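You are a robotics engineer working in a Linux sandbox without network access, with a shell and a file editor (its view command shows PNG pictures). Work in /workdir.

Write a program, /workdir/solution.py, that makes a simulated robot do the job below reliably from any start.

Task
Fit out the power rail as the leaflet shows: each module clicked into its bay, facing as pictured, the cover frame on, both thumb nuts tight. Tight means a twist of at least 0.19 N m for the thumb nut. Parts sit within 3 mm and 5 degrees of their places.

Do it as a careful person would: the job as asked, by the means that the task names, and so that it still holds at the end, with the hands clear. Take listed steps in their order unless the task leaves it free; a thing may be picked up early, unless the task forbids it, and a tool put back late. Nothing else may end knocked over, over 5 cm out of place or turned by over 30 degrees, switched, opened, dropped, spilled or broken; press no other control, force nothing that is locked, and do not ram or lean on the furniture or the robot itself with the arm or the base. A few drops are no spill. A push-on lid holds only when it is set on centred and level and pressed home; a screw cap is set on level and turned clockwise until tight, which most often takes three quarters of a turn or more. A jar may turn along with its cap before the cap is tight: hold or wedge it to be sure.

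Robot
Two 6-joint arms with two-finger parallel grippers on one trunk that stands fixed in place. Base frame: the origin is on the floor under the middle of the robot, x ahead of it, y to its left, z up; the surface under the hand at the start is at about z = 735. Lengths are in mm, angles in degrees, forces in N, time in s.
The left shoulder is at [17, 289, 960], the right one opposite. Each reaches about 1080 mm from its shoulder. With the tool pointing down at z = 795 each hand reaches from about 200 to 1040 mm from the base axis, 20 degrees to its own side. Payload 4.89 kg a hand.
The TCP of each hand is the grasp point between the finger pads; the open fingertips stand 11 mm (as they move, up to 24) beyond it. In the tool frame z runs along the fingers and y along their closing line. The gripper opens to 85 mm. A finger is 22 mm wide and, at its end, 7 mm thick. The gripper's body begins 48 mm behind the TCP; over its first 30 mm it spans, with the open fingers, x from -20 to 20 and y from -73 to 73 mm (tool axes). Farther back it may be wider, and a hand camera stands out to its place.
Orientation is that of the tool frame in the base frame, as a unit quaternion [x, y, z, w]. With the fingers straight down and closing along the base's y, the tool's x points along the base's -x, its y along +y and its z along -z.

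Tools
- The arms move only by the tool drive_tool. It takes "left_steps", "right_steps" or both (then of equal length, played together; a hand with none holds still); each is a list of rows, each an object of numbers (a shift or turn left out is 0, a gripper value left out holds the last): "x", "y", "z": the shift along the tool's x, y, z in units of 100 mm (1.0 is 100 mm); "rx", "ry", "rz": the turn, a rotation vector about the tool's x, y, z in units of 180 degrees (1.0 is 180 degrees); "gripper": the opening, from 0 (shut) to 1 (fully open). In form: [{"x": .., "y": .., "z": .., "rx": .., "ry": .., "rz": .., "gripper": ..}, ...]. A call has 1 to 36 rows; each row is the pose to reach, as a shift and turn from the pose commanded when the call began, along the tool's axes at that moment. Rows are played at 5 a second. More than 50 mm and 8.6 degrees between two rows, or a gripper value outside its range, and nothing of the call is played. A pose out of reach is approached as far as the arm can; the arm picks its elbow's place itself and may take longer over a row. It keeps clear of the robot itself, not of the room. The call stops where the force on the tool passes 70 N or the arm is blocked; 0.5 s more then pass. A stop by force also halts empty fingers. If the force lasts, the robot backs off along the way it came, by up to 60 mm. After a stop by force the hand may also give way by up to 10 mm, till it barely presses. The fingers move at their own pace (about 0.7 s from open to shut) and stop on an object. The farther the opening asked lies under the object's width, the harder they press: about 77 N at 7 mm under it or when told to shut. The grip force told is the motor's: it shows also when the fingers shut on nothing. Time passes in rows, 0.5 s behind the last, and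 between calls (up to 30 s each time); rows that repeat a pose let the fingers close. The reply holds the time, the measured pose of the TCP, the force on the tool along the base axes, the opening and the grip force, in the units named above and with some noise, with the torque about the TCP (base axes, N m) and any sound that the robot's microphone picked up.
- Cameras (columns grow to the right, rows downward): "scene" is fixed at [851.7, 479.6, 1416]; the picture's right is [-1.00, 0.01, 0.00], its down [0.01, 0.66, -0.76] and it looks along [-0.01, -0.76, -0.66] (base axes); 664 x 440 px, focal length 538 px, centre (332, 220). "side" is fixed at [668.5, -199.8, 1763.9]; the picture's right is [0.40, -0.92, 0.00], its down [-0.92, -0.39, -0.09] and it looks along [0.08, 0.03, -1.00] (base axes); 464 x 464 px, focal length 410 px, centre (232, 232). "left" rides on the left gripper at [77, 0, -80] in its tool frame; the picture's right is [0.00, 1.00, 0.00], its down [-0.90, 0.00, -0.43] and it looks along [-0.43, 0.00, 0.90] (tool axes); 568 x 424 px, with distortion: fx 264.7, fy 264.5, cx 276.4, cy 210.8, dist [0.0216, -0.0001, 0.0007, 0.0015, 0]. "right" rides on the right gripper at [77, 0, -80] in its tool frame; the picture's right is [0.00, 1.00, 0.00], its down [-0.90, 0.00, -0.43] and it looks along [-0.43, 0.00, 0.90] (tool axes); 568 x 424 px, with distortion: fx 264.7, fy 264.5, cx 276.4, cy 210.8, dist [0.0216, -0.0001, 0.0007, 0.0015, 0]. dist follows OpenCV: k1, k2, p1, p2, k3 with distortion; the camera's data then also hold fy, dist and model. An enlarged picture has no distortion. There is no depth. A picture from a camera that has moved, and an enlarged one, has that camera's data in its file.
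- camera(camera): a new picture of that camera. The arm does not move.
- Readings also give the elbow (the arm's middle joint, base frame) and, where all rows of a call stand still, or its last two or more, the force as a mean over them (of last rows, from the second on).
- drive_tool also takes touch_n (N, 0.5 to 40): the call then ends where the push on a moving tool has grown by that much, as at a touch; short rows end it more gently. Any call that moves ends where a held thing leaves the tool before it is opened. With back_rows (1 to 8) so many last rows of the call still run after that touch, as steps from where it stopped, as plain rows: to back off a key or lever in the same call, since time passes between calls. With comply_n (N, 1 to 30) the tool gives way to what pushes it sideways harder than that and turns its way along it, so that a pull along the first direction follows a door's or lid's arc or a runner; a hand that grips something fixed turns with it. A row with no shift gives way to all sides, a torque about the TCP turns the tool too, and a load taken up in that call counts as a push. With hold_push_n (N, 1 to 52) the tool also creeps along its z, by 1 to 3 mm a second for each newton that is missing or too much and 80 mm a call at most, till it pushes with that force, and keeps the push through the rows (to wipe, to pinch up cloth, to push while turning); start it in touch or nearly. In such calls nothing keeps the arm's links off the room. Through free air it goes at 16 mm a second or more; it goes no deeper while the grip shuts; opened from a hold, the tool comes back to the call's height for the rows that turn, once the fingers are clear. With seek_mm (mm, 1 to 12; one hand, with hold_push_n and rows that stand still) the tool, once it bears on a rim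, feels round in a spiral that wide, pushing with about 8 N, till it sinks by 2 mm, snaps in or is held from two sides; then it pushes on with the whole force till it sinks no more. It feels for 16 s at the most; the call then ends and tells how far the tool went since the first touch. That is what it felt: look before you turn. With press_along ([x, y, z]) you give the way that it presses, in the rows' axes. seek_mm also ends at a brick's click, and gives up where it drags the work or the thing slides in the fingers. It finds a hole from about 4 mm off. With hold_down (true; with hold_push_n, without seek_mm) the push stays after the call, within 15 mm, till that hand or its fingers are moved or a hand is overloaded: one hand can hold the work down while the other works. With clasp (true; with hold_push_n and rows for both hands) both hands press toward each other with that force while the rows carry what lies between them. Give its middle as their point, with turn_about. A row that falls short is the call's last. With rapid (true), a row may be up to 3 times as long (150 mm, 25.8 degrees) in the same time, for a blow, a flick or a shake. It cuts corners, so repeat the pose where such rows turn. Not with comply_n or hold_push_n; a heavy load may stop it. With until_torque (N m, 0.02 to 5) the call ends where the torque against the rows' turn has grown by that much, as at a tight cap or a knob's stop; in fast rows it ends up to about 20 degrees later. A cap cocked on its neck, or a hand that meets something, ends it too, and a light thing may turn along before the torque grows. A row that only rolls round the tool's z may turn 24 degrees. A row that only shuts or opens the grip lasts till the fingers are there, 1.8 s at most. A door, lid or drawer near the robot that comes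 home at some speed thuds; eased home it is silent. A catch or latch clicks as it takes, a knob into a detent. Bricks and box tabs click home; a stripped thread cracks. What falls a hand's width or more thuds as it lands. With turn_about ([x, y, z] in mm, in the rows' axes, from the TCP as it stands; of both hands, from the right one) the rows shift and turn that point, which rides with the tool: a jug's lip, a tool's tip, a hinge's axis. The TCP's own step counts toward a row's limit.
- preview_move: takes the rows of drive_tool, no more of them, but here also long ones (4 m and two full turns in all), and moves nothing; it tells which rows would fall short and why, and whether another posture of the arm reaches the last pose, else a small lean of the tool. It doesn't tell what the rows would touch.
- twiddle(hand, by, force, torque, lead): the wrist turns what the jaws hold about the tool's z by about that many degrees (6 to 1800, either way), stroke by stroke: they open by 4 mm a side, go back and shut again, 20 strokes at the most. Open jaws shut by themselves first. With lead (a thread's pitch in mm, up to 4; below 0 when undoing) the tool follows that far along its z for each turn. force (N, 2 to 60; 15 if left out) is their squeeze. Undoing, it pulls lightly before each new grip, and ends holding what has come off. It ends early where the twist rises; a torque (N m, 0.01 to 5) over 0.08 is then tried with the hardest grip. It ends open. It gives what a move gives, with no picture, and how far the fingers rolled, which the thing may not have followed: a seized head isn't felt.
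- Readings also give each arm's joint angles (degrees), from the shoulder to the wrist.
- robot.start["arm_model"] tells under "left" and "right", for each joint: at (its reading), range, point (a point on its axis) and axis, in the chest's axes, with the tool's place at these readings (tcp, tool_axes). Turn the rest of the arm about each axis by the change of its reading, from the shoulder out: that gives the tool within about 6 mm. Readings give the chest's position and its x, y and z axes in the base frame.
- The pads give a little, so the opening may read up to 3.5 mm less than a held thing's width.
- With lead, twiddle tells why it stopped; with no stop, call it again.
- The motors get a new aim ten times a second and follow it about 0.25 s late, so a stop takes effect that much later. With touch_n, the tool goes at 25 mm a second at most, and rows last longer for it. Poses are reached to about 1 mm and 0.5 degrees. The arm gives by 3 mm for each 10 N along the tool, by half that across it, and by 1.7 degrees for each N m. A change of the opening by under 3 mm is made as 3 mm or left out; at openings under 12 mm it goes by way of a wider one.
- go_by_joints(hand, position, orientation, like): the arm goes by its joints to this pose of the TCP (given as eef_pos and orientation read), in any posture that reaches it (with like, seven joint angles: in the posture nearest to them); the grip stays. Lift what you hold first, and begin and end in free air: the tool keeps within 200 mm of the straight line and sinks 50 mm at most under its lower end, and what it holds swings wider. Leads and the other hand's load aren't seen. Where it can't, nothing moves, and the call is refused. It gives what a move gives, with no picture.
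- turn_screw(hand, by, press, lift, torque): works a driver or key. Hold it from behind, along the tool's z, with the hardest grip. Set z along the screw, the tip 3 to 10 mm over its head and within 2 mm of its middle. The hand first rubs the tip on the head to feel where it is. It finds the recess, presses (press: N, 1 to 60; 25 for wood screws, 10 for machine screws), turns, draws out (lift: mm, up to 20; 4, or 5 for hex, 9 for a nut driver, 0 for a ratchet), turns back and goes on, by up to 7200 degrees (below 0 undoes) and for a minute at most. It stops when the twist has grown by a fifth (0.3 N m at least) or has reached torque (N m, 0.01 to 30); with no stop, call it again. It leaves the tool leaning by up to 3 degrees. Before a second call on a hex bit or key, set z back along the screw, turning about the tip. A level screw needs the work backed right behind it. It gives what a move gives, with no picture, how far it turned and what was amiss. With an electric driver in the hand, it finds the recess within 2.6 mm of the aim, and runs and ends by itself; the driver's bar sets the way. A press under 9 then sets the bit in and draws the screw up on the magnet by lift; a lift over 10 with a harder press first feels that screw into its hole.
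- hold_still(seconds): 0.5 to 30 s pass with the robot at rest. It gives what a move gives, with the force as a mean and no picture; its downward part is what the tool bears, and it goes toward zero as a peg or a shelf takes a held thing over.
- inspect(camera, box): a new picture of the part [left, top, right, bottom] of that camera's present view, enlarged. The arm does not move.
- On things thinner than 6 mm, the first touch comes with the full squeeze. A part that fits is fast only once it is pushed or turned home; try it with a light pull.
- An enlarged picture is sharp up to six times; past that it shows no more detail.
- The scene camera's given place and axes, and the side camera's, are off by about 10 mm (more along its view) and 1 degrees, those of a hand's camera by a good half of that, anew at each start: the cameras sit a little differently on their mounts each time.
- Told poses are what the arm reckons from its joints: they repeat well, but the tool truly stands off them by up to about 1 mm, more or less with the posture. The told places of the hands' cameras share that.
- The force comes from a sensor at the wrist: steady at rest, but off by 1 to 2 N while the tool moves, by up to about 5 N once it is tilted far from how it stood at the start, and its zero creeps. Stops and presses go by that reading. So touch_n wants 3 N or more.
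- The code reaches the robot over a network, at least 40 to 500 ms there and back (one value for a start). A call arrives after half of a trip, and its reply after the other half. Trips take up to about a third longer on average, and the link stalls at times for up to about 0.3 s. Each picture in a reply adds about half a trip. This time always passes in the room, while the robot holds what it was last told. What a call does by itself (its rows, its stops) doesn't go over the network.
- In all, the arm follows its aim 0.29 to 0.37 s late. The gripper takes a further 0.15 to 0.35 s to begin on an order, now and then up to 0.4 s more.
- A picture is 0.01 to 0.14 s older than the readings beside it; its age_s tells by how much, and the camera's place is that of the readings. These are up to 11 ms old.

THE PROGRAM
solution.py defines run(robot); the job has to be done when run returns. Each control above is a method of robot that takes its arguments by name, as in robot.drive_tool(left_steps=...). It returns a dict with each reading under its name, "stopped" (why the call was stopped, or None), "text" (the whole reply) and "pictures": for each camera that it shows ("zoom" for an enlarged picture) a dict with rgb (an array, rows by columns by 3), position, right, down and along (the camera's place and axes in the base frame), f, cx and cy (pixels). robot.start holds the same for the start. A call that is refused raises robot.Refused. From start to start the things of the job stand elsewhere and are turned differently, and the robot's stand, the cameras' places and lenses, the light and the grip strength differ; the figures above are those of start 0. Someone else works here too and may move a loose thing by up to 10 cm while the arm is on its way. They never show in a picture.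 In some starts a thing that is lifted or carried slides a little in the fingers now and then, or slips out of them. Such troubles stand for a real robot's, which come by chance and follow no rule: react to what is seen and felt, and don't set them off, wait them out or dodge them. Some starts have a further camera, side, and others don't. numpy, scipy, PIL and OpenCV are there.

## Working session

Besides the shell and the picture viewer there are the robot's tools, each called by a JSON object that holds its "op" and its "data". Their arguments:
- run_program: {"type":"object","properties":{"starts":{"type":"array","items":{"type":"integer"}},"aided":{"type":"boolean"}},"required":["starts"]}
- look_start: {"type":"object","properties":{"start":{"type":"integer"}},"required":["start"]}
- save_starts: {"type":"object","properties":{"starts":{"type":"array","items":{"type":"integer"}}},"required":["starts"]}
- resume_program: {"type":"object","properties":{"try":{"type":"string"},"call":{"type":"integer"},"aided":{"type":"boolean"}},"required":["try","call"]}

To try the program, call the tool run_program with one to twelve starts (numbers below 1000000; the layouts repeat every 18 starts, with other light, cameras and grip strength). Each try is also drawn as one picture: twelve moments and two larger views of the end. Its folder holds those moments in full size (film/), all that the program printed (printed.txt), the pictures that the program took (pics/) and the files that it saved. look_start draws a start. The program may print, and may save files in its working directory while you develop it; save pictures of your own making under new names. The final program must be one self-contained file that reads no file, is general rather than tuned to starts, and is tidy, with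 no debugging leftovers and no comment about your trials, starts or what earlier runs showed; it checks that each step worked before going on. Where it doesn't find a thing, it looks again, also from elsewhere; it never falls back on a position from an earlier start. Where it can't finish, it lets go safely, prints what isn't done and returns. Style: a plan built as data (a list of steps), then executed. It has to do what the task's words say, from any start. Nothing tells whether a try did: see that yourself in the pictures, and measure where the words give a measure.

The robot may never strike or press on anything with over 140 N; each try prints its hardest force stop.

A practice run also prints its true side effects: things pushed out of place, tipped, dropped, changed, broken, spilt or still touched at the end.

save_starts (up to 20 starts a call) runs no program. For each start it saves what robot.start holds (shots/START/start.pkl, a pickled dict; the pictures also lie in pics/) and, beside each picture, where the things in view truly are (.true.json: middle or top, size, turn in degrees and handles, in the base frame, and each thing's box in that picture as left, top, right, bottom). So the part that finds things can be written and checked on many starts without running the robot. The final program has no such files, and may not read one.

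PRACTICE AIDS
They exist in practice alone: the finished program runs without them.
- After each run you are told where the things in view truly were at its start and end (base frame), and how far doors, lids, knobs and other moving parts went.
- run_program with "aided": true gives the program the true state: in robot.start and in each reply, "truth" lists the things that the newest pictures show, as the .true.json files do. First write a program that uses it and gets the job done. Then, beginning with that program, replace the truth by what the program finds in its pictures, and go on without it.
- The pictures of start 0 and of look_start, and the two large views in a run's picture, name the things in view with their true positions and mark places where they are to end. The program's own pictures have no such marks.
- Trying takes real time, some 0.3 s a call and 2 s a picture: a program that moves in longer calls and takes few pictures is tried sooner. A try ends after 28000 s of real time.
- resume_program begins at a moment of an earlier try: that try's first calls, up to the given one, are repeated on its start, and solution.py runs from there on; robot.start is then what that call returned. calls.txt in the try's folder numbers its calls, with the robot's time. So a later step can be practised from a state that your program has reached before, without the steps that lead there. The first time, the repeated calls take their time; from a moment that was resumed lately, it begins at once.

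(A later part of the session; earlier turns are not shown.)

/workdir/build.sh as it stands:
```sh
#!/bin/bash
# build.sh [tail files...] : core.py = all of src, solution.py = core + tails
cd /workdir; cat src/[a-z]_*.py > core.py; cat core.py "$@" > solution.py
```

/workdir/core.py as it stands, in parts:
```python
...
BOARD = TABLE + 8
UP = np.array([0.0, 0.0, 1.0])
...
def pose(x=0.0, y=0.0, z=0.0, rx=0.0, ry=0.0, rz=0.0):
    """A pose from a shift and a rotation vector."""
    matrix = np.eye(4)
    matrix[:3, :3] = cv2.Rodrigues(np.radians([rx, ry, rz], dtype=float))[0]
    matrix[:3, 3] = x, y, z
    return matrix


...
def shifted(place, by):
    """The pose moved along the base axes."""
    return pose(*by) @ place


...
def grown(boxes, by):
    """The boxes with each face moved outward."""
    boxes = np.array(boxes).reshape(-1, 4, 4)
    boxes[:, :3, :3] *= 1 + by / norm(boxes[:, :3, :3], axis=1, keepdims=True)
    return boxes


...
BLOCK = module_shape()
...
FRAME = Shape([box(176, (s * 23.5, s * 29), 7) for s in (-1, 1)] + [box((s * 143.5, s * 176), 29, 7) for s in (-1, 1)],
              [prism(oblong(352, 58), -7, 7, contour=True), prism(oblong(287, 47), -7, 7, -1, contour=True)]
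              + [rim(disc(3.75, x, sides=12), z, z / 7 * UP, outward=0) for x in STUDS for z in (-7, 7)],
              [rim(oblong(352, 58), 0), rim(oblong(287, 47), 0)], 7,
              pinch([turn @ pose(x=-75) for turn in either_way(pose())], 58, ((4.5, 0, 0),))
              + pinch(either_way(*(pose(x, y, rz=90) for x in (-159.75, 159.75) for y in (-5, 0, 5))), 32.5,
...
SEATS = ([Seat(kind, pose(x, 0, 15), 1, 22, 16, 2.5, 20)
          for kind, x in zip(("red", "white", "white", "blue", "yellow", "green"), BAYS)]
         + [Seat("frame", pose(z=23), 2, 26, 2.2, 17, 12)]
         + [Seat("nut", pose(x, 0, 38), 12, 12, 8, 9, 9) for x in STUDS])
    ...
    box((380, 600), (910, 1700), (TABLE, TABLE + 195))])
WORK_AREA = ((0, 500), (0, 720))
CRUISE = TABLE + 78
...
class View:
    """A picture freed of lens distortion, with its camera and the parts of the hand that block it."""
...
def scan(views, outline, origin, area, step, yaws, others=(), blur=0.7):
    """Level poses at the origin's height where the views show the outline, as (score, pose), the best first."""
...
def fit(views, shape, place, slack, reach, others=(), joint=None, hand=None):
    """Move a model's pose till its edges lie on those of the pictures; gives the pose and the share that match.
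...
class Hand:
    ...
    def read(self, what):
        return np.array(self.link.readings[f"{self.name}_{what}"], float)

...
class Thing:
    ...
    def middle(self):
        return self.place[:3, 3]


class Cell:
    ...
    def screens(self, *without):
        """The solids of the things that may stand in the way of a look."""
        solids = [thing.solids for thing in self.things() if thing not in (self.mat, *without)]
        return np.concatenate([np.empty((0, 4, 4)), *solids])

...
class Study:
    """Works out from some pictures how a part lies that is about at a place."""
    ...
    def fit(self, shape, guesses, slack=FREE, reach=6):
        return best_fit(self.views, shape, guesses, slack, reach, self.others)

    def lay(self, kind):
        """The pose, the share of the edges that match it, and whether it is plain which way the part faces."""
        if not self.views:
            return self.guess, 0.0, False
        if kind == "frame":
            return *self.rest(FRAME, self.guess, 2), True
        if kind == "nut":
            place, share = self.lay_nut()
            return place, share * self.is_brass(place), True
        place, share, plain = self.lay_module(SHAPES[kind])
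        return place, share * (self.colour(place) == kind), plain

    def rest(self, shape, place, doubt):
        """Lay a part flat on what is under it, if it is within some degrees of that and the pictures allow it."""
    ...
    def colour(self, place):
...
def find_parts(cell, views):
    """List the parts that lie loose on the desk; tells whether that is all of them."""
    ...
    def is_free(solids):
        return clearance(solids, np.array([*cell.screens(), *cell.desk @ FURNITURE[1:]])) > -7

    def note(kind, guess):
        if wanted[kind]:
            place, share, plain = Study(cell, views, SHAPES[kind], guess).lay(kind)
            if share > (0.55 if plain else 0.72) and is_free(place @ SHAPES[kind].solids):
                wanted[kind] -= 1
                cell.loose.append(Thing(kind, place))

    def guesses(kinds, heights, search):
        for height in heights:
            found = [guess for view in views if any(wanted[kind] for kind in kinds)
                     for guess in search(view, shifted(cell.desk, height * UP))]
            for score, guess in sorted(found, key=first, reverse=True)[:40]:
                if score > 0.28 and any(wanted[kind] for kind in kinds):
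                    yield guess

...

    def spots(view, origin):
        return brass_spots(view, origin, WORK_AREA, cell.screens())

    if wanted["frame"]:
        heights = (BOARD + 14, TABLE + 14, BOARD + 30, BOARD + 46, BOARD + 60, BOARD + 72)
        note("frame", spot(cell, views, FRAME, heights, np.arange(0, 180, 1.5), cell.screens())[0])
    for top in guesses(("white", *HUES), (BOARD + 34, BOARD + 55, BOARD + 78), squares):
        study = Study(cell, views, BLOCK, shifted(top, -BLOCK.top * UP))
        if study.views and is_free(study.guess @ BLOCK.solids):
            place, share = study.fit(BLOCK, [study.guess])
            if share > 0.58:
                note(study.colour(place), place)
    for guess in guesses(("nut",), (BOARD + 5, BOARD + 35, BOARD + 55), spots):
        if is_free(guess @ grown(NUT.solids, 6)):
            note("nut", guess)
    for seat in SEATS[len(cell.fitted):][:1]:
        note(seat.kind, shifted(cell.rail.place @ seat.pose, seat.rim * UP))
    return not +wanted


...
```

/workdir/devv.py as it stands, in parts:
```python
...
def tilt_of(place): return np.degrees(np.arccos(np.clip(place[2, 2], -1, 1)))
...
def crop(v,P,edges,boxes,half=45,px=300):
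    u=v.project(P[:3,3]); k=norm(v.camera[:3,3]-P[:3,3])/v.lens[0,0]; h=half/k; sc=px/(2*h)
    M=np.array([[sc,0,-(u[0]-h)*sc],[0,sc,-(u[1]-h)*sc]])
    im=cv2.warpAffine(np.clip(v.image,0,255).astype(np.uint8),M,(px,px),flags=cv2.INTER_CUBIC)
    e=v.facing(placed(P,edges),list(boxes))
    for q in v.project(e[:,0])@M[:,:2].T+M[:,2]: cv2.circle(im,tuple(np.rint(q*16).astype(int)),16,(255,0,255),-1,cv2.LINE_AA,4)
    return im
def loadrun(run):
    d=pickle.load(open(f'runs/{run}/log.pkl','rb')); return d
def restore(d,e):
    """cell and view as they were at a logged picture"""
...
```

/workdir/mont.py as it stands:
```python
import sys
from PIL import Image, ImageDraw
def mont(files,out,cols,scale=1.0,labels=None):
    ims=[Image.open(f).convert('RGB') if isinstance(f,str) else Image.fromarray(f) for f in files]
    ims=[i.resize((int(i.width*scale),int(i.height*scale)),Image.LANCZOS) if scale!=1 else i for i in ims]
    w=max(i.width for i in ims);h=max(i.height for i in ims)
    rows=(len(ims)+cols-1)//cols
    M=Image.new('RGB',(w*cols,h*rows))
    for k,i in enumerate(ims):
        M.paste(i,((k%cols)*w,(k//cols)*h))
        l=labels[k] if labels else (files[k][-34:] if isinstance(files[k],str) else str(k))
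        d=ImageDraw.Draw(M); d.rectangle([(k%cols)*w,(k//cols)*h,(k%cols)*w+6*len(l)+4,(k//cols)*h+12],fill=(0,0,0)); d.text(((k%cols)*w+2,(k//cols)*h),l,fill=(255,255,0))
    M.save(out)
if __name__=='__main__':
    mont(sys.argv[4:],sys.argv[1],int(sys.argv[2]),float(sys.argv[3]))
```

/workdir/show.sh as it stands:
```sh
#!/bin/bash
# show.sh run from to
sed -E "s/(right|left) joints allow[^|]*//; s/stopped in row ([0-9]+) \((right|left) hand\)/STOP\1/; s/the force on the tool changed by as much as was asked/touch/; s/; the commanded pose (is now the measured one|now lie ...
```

```bash
cd /workdir && awk '/===== click in the yellow/{f=1} /===== tighten the first/{f=0} f' runs/020_start1018/dev.txt | grep -v "hold_push_n\|touch_n" | cut -c1-150 | head -90; echo; ./show.sh 020_start1022 0 110 150 | grep -v "hold_push_n\|touch_n" | head -50
```

```text
[193 456s] ===== click in the yellow network module
[197 466s] examine yellow at [722.2  20.8 757.9] yaw 137.6 tilt 8.4
[199 472s] track yellow at [722.2  20.6 757.9] yaw 137.3 tilt 8.4 sh 0.91
[205 486s] take RETRY the fingers didn't close on the yellow part
[223 513s] sighting None sh 0.34 yellow at [ 912.1 -301.6  774. ] yaw -81.0 tilt 0.0
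[240 557s] sighting None sh 0.43 yellow at [ 912.  -301.7  774. ] yaw -81.0 tilt 0.0
[240 557s] survey 
      rail at [ 900.8 -230.6  772. ] yaw -81.0 tilt 0.0
      frame at [1017.2 -388.5  750.7] yaw 89.9 tilt 0.0
      green at [795.2  -6.5 762. ] yaw -76.1 tilt 0.0
      nut at [ 951.2 -501.6  743. ] yaw -48.4 tilt 0.0
      nut at [985.3  21.7 751.1] yaw 6.6 tilt 0.0
[256 605s] sighting None sh 0.60 yellow at [ 911.9 -301.9  774. ] yaw -81.0 tilt 0.0
[256 605s] survey 
      rail at [ 900.7 -230.8  772. ] yaw -81.0 tilt 0.0
      frame at [1017.1 -388.7  750.3] yaw 89.9 tilt 0.0
      green at [795.2  -6.6 762.1] yaw -76.7 tilt 0.0
      yellow at [682.5  70.9 775.6] yaw 131.3 tilt 13.8
      nut at [ 950.6 -501.9  743. ] yaw -46.1 tilt 0.0
      nut at [985.1  20.8 751. ] yaw 51.7 tilt 0.0
[261 627s] examine RETRY the yellow part is no longer where it was
[277 654s] sighting None sh 0.39 yellow at [ 911.6 -301.6  774. ] yaw -81.0 tilt 0.0
[293 704s] sighting None sh 0.41 yellow at [ 911.6 -301.7  774. ] yaw -81.0 tilt 0.0
[293 704s] survey 
      rail at [ 900.4 -230.6  772. ] yaw -81.0 tilt 0.0
      frame at [1011.4 -388.6  749.9] yaw 89.9 tilt 0.0
      green at [794.9  -6.1 762.2] yaw -76.3 tilt 0.0
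      yellow at [669.   86.5 753.9] yaw 132.4 tilt 0.0
      nut at [985.1  21.9 751. ] yaw 30.7 tilt 0.0
      nut at [ 950.6 -501.7  743. ] yaw -26.4 tilt 0.0
[297 742s] examine yellow at [669.   86.  754.1] yaw 132.2 tilt 0.0
[299 749s] track yellow at [669.2  86.2 754. ] yaw 132.1 tilt 0.0 sh 0.93
[305 762s] take yellow right lean 0 cost 0.2 w 44.1/44 j [ 30.  53.  67. 120.  90.  78.]
[307 765s] check_hold yellow at [669.1  86.1 836.4] yaw 132.2 tilt 0.2 sh 0.98 w 44.1
[309 771s] check_hold yellow at [ 910.7 -302.1  838.4] yaw -81.4 tilt 0.5 sh 0.96 w 44.1
[309 771s] track rail at [ 900.7 -231.1  772. ] yaw -81.0 tilt 0.0 sh 0.96
[321 798s] release ok
[322 798s] sighting [-0.4  0.5  0.8] sh 0.92 yellow at [ 912.4 -301.8  774.8] yaw -81.0 tilt 0.0
[322 798s] ===== click in the green video module
[326 808s] examine green at [795.5  -6.5 761.9] yaw -76.4 tilt 0.0
[328 811s] track green at [795.6  -6.5 761.9] yaw -76.5 tilt 0.0 sh 1.00
[334 825s] take green right lean 0 cost 0.2 w 44.1/44 j [ 20.  60.  51. 111.  90. -83.]
[336 827s] check_hold green at [795.8  -5.9 836.2] yaw -76.6 tilt 0.1 sh 0.99 w 44.1
[338 831s] check_hold green at [ 920.4 -350.6  836. ] yaw -81.0 tilt 0.3 sh 0.85 w 44.1
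[338 831s] track rail at [ 901.1 -231.   772. ] yaw -80.9 tilt 0.0 sh 0.98
[350 858s] release ok
[351 858s] sighting [-0.3  0.8  0.5] sh 0.92 green at [ 920.7 -349.1  774.5] yaw -80.9 tilt 0.0
[351 858s] ===== put on the cover frame
[359 878s] examine RETRY the frame part is no longer where it was
[376 908s] sighting None sh 0.56 frame at [ 901.8 -230.5  782. ] yaw -80.9 tilt 0.0
[376 908s] survey 
      rail at [ 901.8 -230.5  772. ] yaw -80.9 tilt 0.0
      frame at [1017.8 -388.4  750.4] yaw 90.0 tilt 0.0
      nut at [ 951.2 -501.7  743. ] yaw -49.3 tilt 0.0
      nut at [985.3  21.8 751.1] yaw -9.6 tilt 0.0
[381 927s] examine frame at [1017.4 -388.8  750. ] yaw 89.9 tilt 0.0
[383 933s] track frame at [1017.5 -388.7  750. ] yaw 89.9 tilt 0.0 sh 1.00
[389 946s] take frame right lean 15 cost 1.2 w 32.7/32.5 j [  4.  77.  24. 116.  91.   4.]
[391 948s] check_hold frame at [1018.6 -388.9  826.5] yaw 90.0 tilt 0.1 sh 0.97 w 32.7
[393 952s] check_hold frame at [ 701.4 -394.6  823.4] yaw 90.0 tilt 5.9 sh 0.61 w 32.7
[396 962s] release ok
[400 971s] examine frame at [ 700.3 -395.3  741.9] yaw 89.8 tilt 0.0
[403 979s] track frame at [ 700.2 -394.7  741.9] yaw 89.9 tilt 0.0 sh 0.98
[409 994s] take frame right lean 0 cost 0 w 57.9/58 j [ -3.  39.  98. 138.  90.  87.]
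[411 997s] check_hold frame at [ 700.1 -394.8  851.7] yaw 89.8 tilt 0.0 sh 0.97 w 57.9
[414 1005s] check_hold frame at [ 901.5 -231.1  851.9] yaw -80.8 tilt 0.4 sh 0.92 w 57.9
[414 1005s] track rail at [ 901.5 -230.4  772. ] yaw -80.9 tilt 0.0 sh 0.98
[424 1028s] release ok
[426 1032s] track rail at [ 902.1 -230.5  772. ] yaw -80.9 tilt 0.0 sh 0.71
[426 1032s] sighting [ 0.  -0.2 -0.7] sh 0.92 frame at [ 901.9 -230.6  781.3] yaw -80.8 tilt 0.0

[0 0s] ===== find the rail and the parts
[30 72s] sighting None sh 0.40 red at [ 922.9 -284.9 774. ] yaw 90.0 tilt 0.0
[46 117s] sighting None sh 0.43 red at [ 922.6 -284.9 774. ] yaw 90.0 tilt 0.0
[46 117s] survey 
 rail at [ 922.6 -164.9 772. ] yaw 90.0 tilt 0.0
 frame at [1032.8 -165. 750.5] yaw 90.0 tilt 0.0
 white at [ 873.5 -394.2 762.2] yaw -97.2 tilt 0.0
 yellow at [ 734.2 -124.1 760. ] yaw 96.5 tilt 14.1
 white at [1020.9 62.2 762. ] yaw 70.6 tilt 0.0
 blue at [ 967.1 -503.3 754.1] yaw -6.7 tilt 0.0
 green at [ 693.8 -203.6 754.3] yaw -32.7 tilt 0.0
 nut at [ 815.2 -371.2 751. ] yaw -57.2 tilt 0.0
 nut at [897.4 74.3 751.1] yaw -1.5 tilt 0.0
[58 178s] ===== bring the rail within reach
[61 191s] track rail at [ 922.5 -164.6 772. ] yaw -89.9 tilt 0.0 sh 0.98
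[67 204s] take rail right lean 0 cost 0 w 58.0/58 j [ 8. 72. 29. 101. 90. 98.]
[74 220s] release ok
[76 224s] track rail at [ 877.1 -165.7 772. ] yaw -78.1 tilt 0.0 sh 0.99
[76 224s] ===== click in the red switch module
[92 252s] sighting None sh 0.43 red at [852.1 -47.9 774. ] yaw -78.1 tilt 0.0
[92 252s] survey 
 rail at [ 876.8 -165.3 772. ] yaw -78.1 tilt 0.0
 frame at [1032.8 -164.4 749.8] yaw 90.0 tilt 0.0
 white at [ 873.5 -393.7 762.1] yaw -96.8 tilt 0.0
 yellow at [ 734.6 -123.8 759.2] yaw 96.3 tilt 14.3
 blue at [ 966.9 -502.9 754. ] yaw -6.2 tilt 0.0
 white at [1020.6 62.7 762. ] yaw 70.0 tilt 0.0
 red at [ 729.4 -418. 760.1] yaw 49.4 tilt 10.1
 green at [ 693.7 -203.5 754.1] yaw -32.3 tilt 0.0
 nut at [898.1 76.2 752.3] yaw -115.4 tilt 52.5
 nut at [ 815. -371.5 751. ] yaw 12.0 tilt 0.0
[97 276s] examine red at [ 729.9 -418.3 759. ] yaw 49.0 tilt 9.8
[99 282s] track red at [ 729.8 -418.4 758.9] yaw 49.4 tilt 9.9 sh 1.00
[105 296s] take red right lean 19 cost 0 w 44.0/44 j [ -4. 44. 88. 127. 108. -51.]
[107 298s] check_hold red at [ 720.2 -411.5 840.9] yaw 49.5 tilt 9.7 sh 0.91 w 44.0
[109 302s] check_hold red at [ 712.4 -343.2 837.1] yaw 0.2 tilt 0.3 sh 0.97 w 44.0
```

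```bash
cd /workdir && awk '/===== put the rail back/{f=1} f' runs/020_start1013/dev.txt | cut -c1-170; for s in $(seq 1012 1023); do echo "$s $(grep -h 'tighten True' runs/020_start$s/dev.txt | sed -E 's/.* ([0-9.]+) *\]$/\1/' | tr '\n' ' ') skimFalse $(grep -c 'skim False' runs/020_start$s/dev.txt) $(grep 'check_hold frame' runs/020_start$s/dev.txt | tail -1 | sed -E 's/.*tilt/tilt/') seeks $(grep -c seek_mm runs/020_start$s/dev.txt) minrail $(grep 'track rail' runs/020_start$s/dev.txt | sed -E 's/.* sh //' | sort -n | head -1)"; done
```

```text
[559 1353s] ===== put the rail back
[562 1363s] track rail at [ 838.5 -151.2  772. ] yaw 90.2 tilt 0.0 sh 0.85
[564 1369s]     r {'touch_n': 10} -> [838.3, -154.6, 774.4] F [0.8, 1.4, 0.5] M [-0.23, 0.08, 0.01] w 69.9   right joints allow a turn about the tool's z of: [80.0, -270.
[568 1376s] take rail right lean 15 cost 0 w 58.4/58 j [  5.  56.  63. 120.  75.  95.]
[572 1386s]     r {'touch_n': 20} -> [905.7, -116.8, 796.0] F [1.6, 4.1, 0.0] M [-0.34, 0.13, 0.0] w 58.0 stopped in row 22 (right hand): the force on the tool changed by
[573 1388s]     r {'touch_n': 5} -> [905.7, -116.8, 796.0] F [-0.6, 3.6, 0.3] M [-0.25, 0.01, -0.01] w 58.0 stopped in row 4 (right hand): the force on the tool changed b
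[575 1392s] release ok
[591 1420s] survey 
      rail at [ 905.2 -116.6  772. ] yaw 87.6 tilt 0.0
[593 1430s] track rail at [ 905.4 -117.   772. ] yaw 87.7 tilt 0.0 sh 0.86
[595 1436s]     r {'touch_n': 10} -> [905.5, -119.8, 773.7] F [-0.2, 1.2, 0.3] M [-0.19, -0.04, -0.03] w 69.9   right joints allow a turn about the tool's z of: [70.0, -2
[599 1444s] take rail right lean 15 cost 0 w 58.0/58 j [  7.  68.  40. 110.  75.  99.]
[602 1450s]     r {'touch_n': 20} -> [919.5, -109.9, 785.6] F [-0.4, 0.8, -23.1] M [-0.21, -0.07, -0.05] w 58.0   right joints allow a turn about the tool's z of: [70.0, 
[603 1454s]     r {'touch_n': 14} -> [919.8, -109.9, 774.3] F [1.9, 3.3, -18.5] M [-0.45, 0.07, -0.22] w 58.0 stopped in row 12 (right hand): the force on the tool change
[605 1460s] release ok
[607 1464s] track rail at [ 920.4 -107.6  772. ] yaw 86.6 tilt 0.0 sh 0.82
[607 1464s] ===== take the hands away
[608 1469s] cpu 60.496919407
1012 0.44 0.42  skimFalse 0 tilt 0.3 sh 0.95 w 58.0 seeks 1 minrail 0.72
1013 0.35 0.36  skimFalse 0 tilt 0.1 sh 0.92 w 58.0 seeks 1 minrail 0.68
1014 0.36 0.38  skimFalse 0 tilt 0.3 sh 0.92 w 58.0 seeks 1 minrail 0.72
1015 0.38 0.42  skimFalse 0 tilt 0.2 sh 0.97 w 58.1 seeks 1 minrail 0.73
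1016 0.39 0.37  skimFalse 0 tilt 0.2 sh 0.96 w 58.1 seeks 2 minrail 0.61
1017 0.45 0.34  skimFalse 0 tilt 0.0 sh 0.76 w 58.1 seeks 2 minrail 0.71
1018 0.39 0.38  skimFalse 0 tilt 0.4 sh 0.92 w 57.9 seeks 0 minrail 0.71
1019 0.38 0.38  skimFalse 0 tilt 0.3 sh 0.97 w 58.0 seeks 0 minrail 0.79
1020 0.39 0.42  skimFalse 0 tilt 0.0 sh 0.94 w 58.0 seeks 0 minrail 0.65
1021 0.43 0.43  skimFalse 0 tilt 0.4 sh 0.95 w 58.1 seeks 1 minrail 0.73
1022 0.36 0.35  skimFalse 0 tilt 0.3 sh 0.97 w 58.0 seeks 0 minrail 0.73
1023 0.4 0.36  skimFalse 0 tilt 0.3 sh 0.97 w 58.0 seeks 2 minrail 0.75
```

```bash
cd /workdir && cat > k45.py <<'E'
from devv import *
import core,sys
def survey_views(run,n):
    d=loadrun(run); L=[e for e in d['log'] if e['n']<=n][-8:]
    c,_=restore(d,L[-1]); nxt=[e for e in d['log'] if e['n']>n][0]; c2,_=restore(d,nxt)
    V=[]
    for e in L:
        c.link.readings=e['readings']; p=dict(e['picture']); p['rgb']=cv2.imdecode(p['rgb'],1); V.append(View(p,c.main))
    c.desk,c.mat=c2.desk,c2.mat
    return c,V
if __name__=='__main__':
  c,V=survey_views('020_start1022',46)
  print(find_parts(c,V),[t.kind for t in c.loose])
  g=pose(729.8,-418.4,758.9,rz=49)
  for v in V:
    r=scan([v],BLOCK.outline,shifted(c.desk,(BOARD+34)*UP),WORK_AREA,2,np.arange(0,90,7.5),cell_s:=c.screens(),0.9)
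    print([(round(float(s),2),p[:2,3].round().tolist()) for s,p in r if norm(p[:2,3]-g[:2,3])<25],round(float(r[0][0]),2))
  st=Study(c,V,BLOCK,g); print(len(st.views)); p,s=st.fit(BLOCK,[g]); print(p[:3,3],tilt_of(p),s,st.colour(p)); r=st.lay('red'); print(r[0][:3,3],tilt_of(r[0]),r[1:])
  mont([crop(v,p,BLOCK.edges,p@grown(BLOCK.solids,-.8),px=200) for v in st.views],'v/k45.png',4)
E
python k45.py
```

```text
True ['frame', 'white', 'yellow', 'white', 'blue', 'green', 'red', 'nut', 'nut']
[] 0.44
[] 0.82
[] 0.85
[(0.32, [714.0, -408.0]), (0.27, [730.0, -402.0])] 0.73
[] 0.8
[] 0.79
[] 0.74
[] 0.71
3
[ 728.9852042  -418.89238486  758.16428457] 11.353461134191223 0.0 red
[ 730.35130642 -424.36838141  753.12767498] 84.91318357429702 (np.float64(0.0), False)
```

```bash
cd /workdir && cat >> k45.py <<'E'
  print([(t.kind,t.middle.round(1)) for t in c.loose])
  mont([np.clip(v.image,0,255).astype(np.uint8) for v in V],'v/k45b.png',4,0.6)
E
python k45.py | tail -1
```

```text
[('frame', array([1032.8, -165. ,  750.2])), ('white', array([ 873.3, -394.3,  762.2])), ('yellow', array([ 734.3, -124. ,  760. ])), ('white', array([1021.8,   62.7,  759.4])), ('blue', array([ 967. , -503.4,  754.1])), ('green', array([ 693.8, -203.7,  754.2])), ('red', array([ 729.3, -418.2,  759.4])), ('nut', array([897.3,  74.3, 751.1])), ('nut', array([ 815.1, -371. ,  751. ]))]
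```

View /workdir/v/k45b.png

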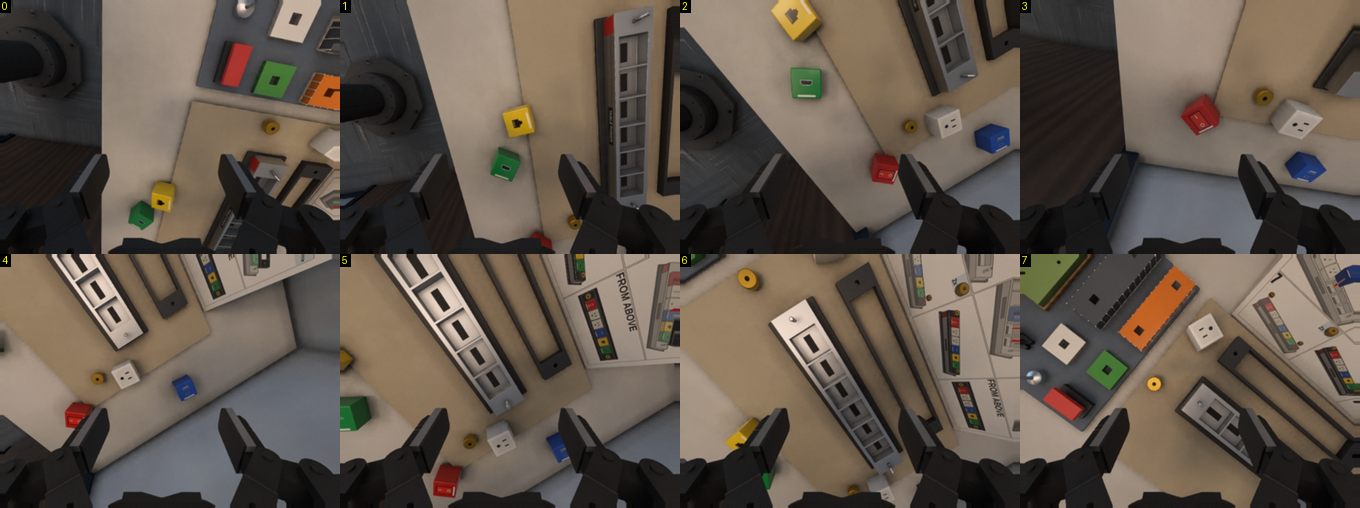

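```bash
cd /workdir && cp -r src src_020 && cat > k46.py <<'E'
from devv import *
import core,sys,re
def survey_views(d,L,nxt):
    c,_=restore(d,L[-1]); c2,_=restore(d,nxt); V=[]
    for e in L:
        c.link.readings=e['readings']; p=dict(e['picture']); p['rgb']=cv2.imdecode(p['rgb'],1); V.append(View(p,c.main))
    c.desk,c.mat=c2.desk,c2.mat
    return c,V,c2
for run in sys.argv[1:]:
    d=loadrun(run[5:]); txt=open(run+'/dev.txt').read()
    for n in [int(m) for m in re.findall(r'^\[(\d+) \d+s\] sighting (?:None|\[)[^\n]*\n(?=\[\d+ \d+s\] (?:survey|sighting None))',txt,re.M)]:
        L=[e for e in d['log'] if e['n']<=n][-8:]; nx=[e for e in d['log'] if e['n']>n]
        if not nx: continue
        c,V,c2=survey_views(d,L,nx[0])
        if c.mat is None: continue
        t=time.time(); ok=find_parts(c,V); t=time.time()-t
        miss=Counter(s.kind for s in SEATS[len(c.fitted):])-Counter(x.kind for x in c.loose)
        odd=[(x.kind,x.middle.round().tolist()) for x in c.loose if min([norm(x.middle-y.middle) for y in c2.loose if y.kind==x.kind] or [99])>5]
        print(run[5:],n,'%.1fs'%t,dict(miss) or '',odd or '',flush=True)
E
./build.sh; (python k46.py runs/019_* > /tmp/o1.txt 2>&1 & python k46.py runs/020_* > /tmp/o2.txt 2>&1; wait); cat /tmp/o1.txt /tmp/o2.txt > /tmp/old.txt; wc -l /tmp/old.txt; grep "[{(]" /tmp/old.txt
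python - <<'E'
def sub(p,*pairs):
    s=open(p).read()
    for a,b in pairs:
        assert s.count(a)==1,(p,a,s.count(a))
        s=s.replace(a,b)
    open(p,'w').write(s)
sub('src/b_shapes.py',('WORK_AREA = ((0, 500), (0, 720))','WORK_AREA = ((0, 500), (0, 860))'))
sub('src/f_find.py',
('reverse=True)[:40]:','reverse=True):'),
('''        study = Study(cell, views, BLOCK, shifted(top, -BLOCK.top * UP))
        if study.views and is_free(study.guess @ BLOCK.solids):
            place, share = study.fit(BLOCK, [study.guess])
            if share > 0.58:
                note(study.colour(place), place)
''','''        guess = shifted(top, -BLOCK.top * UP)
        if is_free(guess @ BLOCK.solids):
            study = Study(cell, views, BLOCK, guess)
            place, share = study.fit(BLOCK, [guess])
            if share > 0.58:
                note(study.colour(place), place)
'''),
('''            return *self.rest(FRAME, self.guess, 2), True
''','''            return *max((self.rest(FRAME, self.guess @ pose(y=off), 2) for off in (0, -6, 6)), key=second), True
'''))
E
./build.sh; (python k46.py runs/019_* > /tmp/o1.txt 2>&1 & python k46.py runs/020_* > /tmp/o2.txt 2>&1; wait); cat /tmp/o1.txt /tmp/o2.txt > /tmp/new.txt; echo NEW; wc -l /tmp/new.txt; grep "[{(]\|Error" /tmp/new.txt; for f in old new; do awk '{s+=$3; if($3+0>m)m=$3+0} END{print s/NR, m}' /tmp/$f.txt; done
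```

```text
59 /tmp/old.txt
019_start1001 30 15.8s {'red': 1} 
019_start1005 30 15.9s {'white': 1} 
020_start1016 353 30.0s {'nut': 1} 
020_start1018 223 15.0s {'yellow': 1} 
020_start1018 240 15.4s {'yellow': 1} 
020_start1018 277 28.9s {'yellow': 1} 
020_start1018 293 22.4s  [('yellow', [667.0, 82.0, 759.0])]
020_start1019 90 37.3s {'nut': 1} 
020_start1021 30 15.7s {'red': 1} 
020_start1022 30 16.7s {'yellow': 1} 
020_start1022 46 10.2s  [('red', [729.0, -418.0, 759.0])]
020_start1023 30 16.0s {'yellow': 1} 
Still running in the background as job /tmp/bash_jobs.1000/121869946a36 (pid 8157).
```

```bash
sed -n '/^NEW/,$p' /tmp/bash_jobs.1000/121869946a36/stdout; cat /tmp/bash_jobs.1000/121869946a36/stderr
```

```text
NEW
59 /tmp/new.txt
019_start1001 30 25.4s {'red': 1} 
019_start1005 30 25.0s {'white': 1} 
020_start1016 353 32.2s {'nut': 1} 
020_start1018 223 8.4s  [('yellow', [670.0, 85.0, 752.0])]
020_start1018 240 8.5s  [('yellow', [669.0, 86.0, 754.0])]
020_start1018 256 8.6s  [('yellow', [669.0, 86.0, 754.0])]
020_start1018 277 21.7s  [('frame', [1017.0, -388.0, 750.0]), ('yellow', [664.0, 86.0, 762.0])]
020_start1018 293 22.8s  [('frame', [1017.0, -389.0, 750.0])]
020_start1019 90 39.2s {'nut': 1} 
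020_start1021 30 25.3s {'red': 1} 
020_start1022 30 25.1s {'yellow': 1} 
020_start1022 46 9.9s  [('red', [729.0, -418.0, 759.0])]
020_start1023 30 25.1s {'yellow': 1} 
11.2373 37.3
12.3678 39.2
```

```bash
cd /workdir && ./build.sh && cmp core.py solution.py && awk 'length>120{print FILENAME": "FNR}' solution.py; python - <<'E'
import ast,re
src=open('/workdir/solution.py').read(); t=ast.parse(src)
names=set()
for n in ast.walk(t):
    if isinstance(n,(ast.FunctionDef,ast.ClassDef)): names.add(n.name)
    if isinstance(n,ast.Name) and isinstance(n.ctx,ast.Store): names.add(n.id)
    if isinstance(n,ast.Attribute) and isinstance(n.ctx,ast.Store): names.add(n.attr)
    if isinstance(n,ast.alias): names.add((n.asname or n.name))
    if isinstance(n,ast.arg): names.add(n.arg)
for n in sorted(names):
    if len(re.findall(r'\b'+re.escape(n)+r'\b',src))<2: print('unused',n)
print([l for l in src.split('\n') if re.search(r'\bopen\(|pickle|truth|print\(',l)])
E
grep -n "#" solution.py | grep -v "# -----" | cut -c1-150; wc -l solution.py; cp solution.py final_candidate_1.py
```

```text
['def footprint(shape, place, margin):', '        return carry(inv(axes) @ footprint(shape, place, 8)[0], np.column_stack([oblong(2, 2), [0] * 4]))[:, :2]', '    if (corners(cell.desk) > 12).all() and clearance(footprint(shape, place, 12), cell.mat.solids) > 0:', '        zone = footprint(thing.shape, place, 22)', '    return np.concatenate([footprint(RAIL, between(start, end, share), margin)', '        zone = footprint(thing.shape, leg.goal, 20)', '        zone = footprint(thing.shape, thing.place, 70)', '            print(f"{name}: {mishap}")', '            print("Not done:", "; ".join(map(first, PLAN[done:])))', '    print("The power rail is fitted out.")']
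257:# A part's place on the rail, and in how many turns it fits there.  The heights count from that place: where the part
258:# first meets a rim, where it is past all rims, and where it may be let go.  The force takes it past a rim.
279:# The desk's axes: x runs from its front edge to the leaflet, y from the side wall to the neighbouring kit.
286:    box((0, 800), (0, 1700), (TABLE - 60, TABLE)),                       # desk top
287:    box((0, 800), (-200, 1), (0, 2000)),                                 # side wall
288:    box((-1200, 37), (-200, 39), (0, 2000)),                             # corner post and partition
289:    pose(x=495, z=TABLE, ry=36) @ box((0, 150), (190, 1400), (0, 335)),  # leaflets
290:    box((140, 600), (716, 1700), (TABLE, TABLE + 36)),                   # the kit, rising to the left
502:PADS = pose(z=14)  # where the finger pads bear on a part, in the tool's axes
1302:        sides = ((9, 90), (12, 105)) if thing.kind == "nut" else ((9, 90),)  # a nut tips over onto its rim from 105
1340:STROKE = 270  # how far the wrist turns a nut at a time
1341:TIGHT = 0.34  # N m: safely over the 0.19 that is asked
1713 solution.py
```

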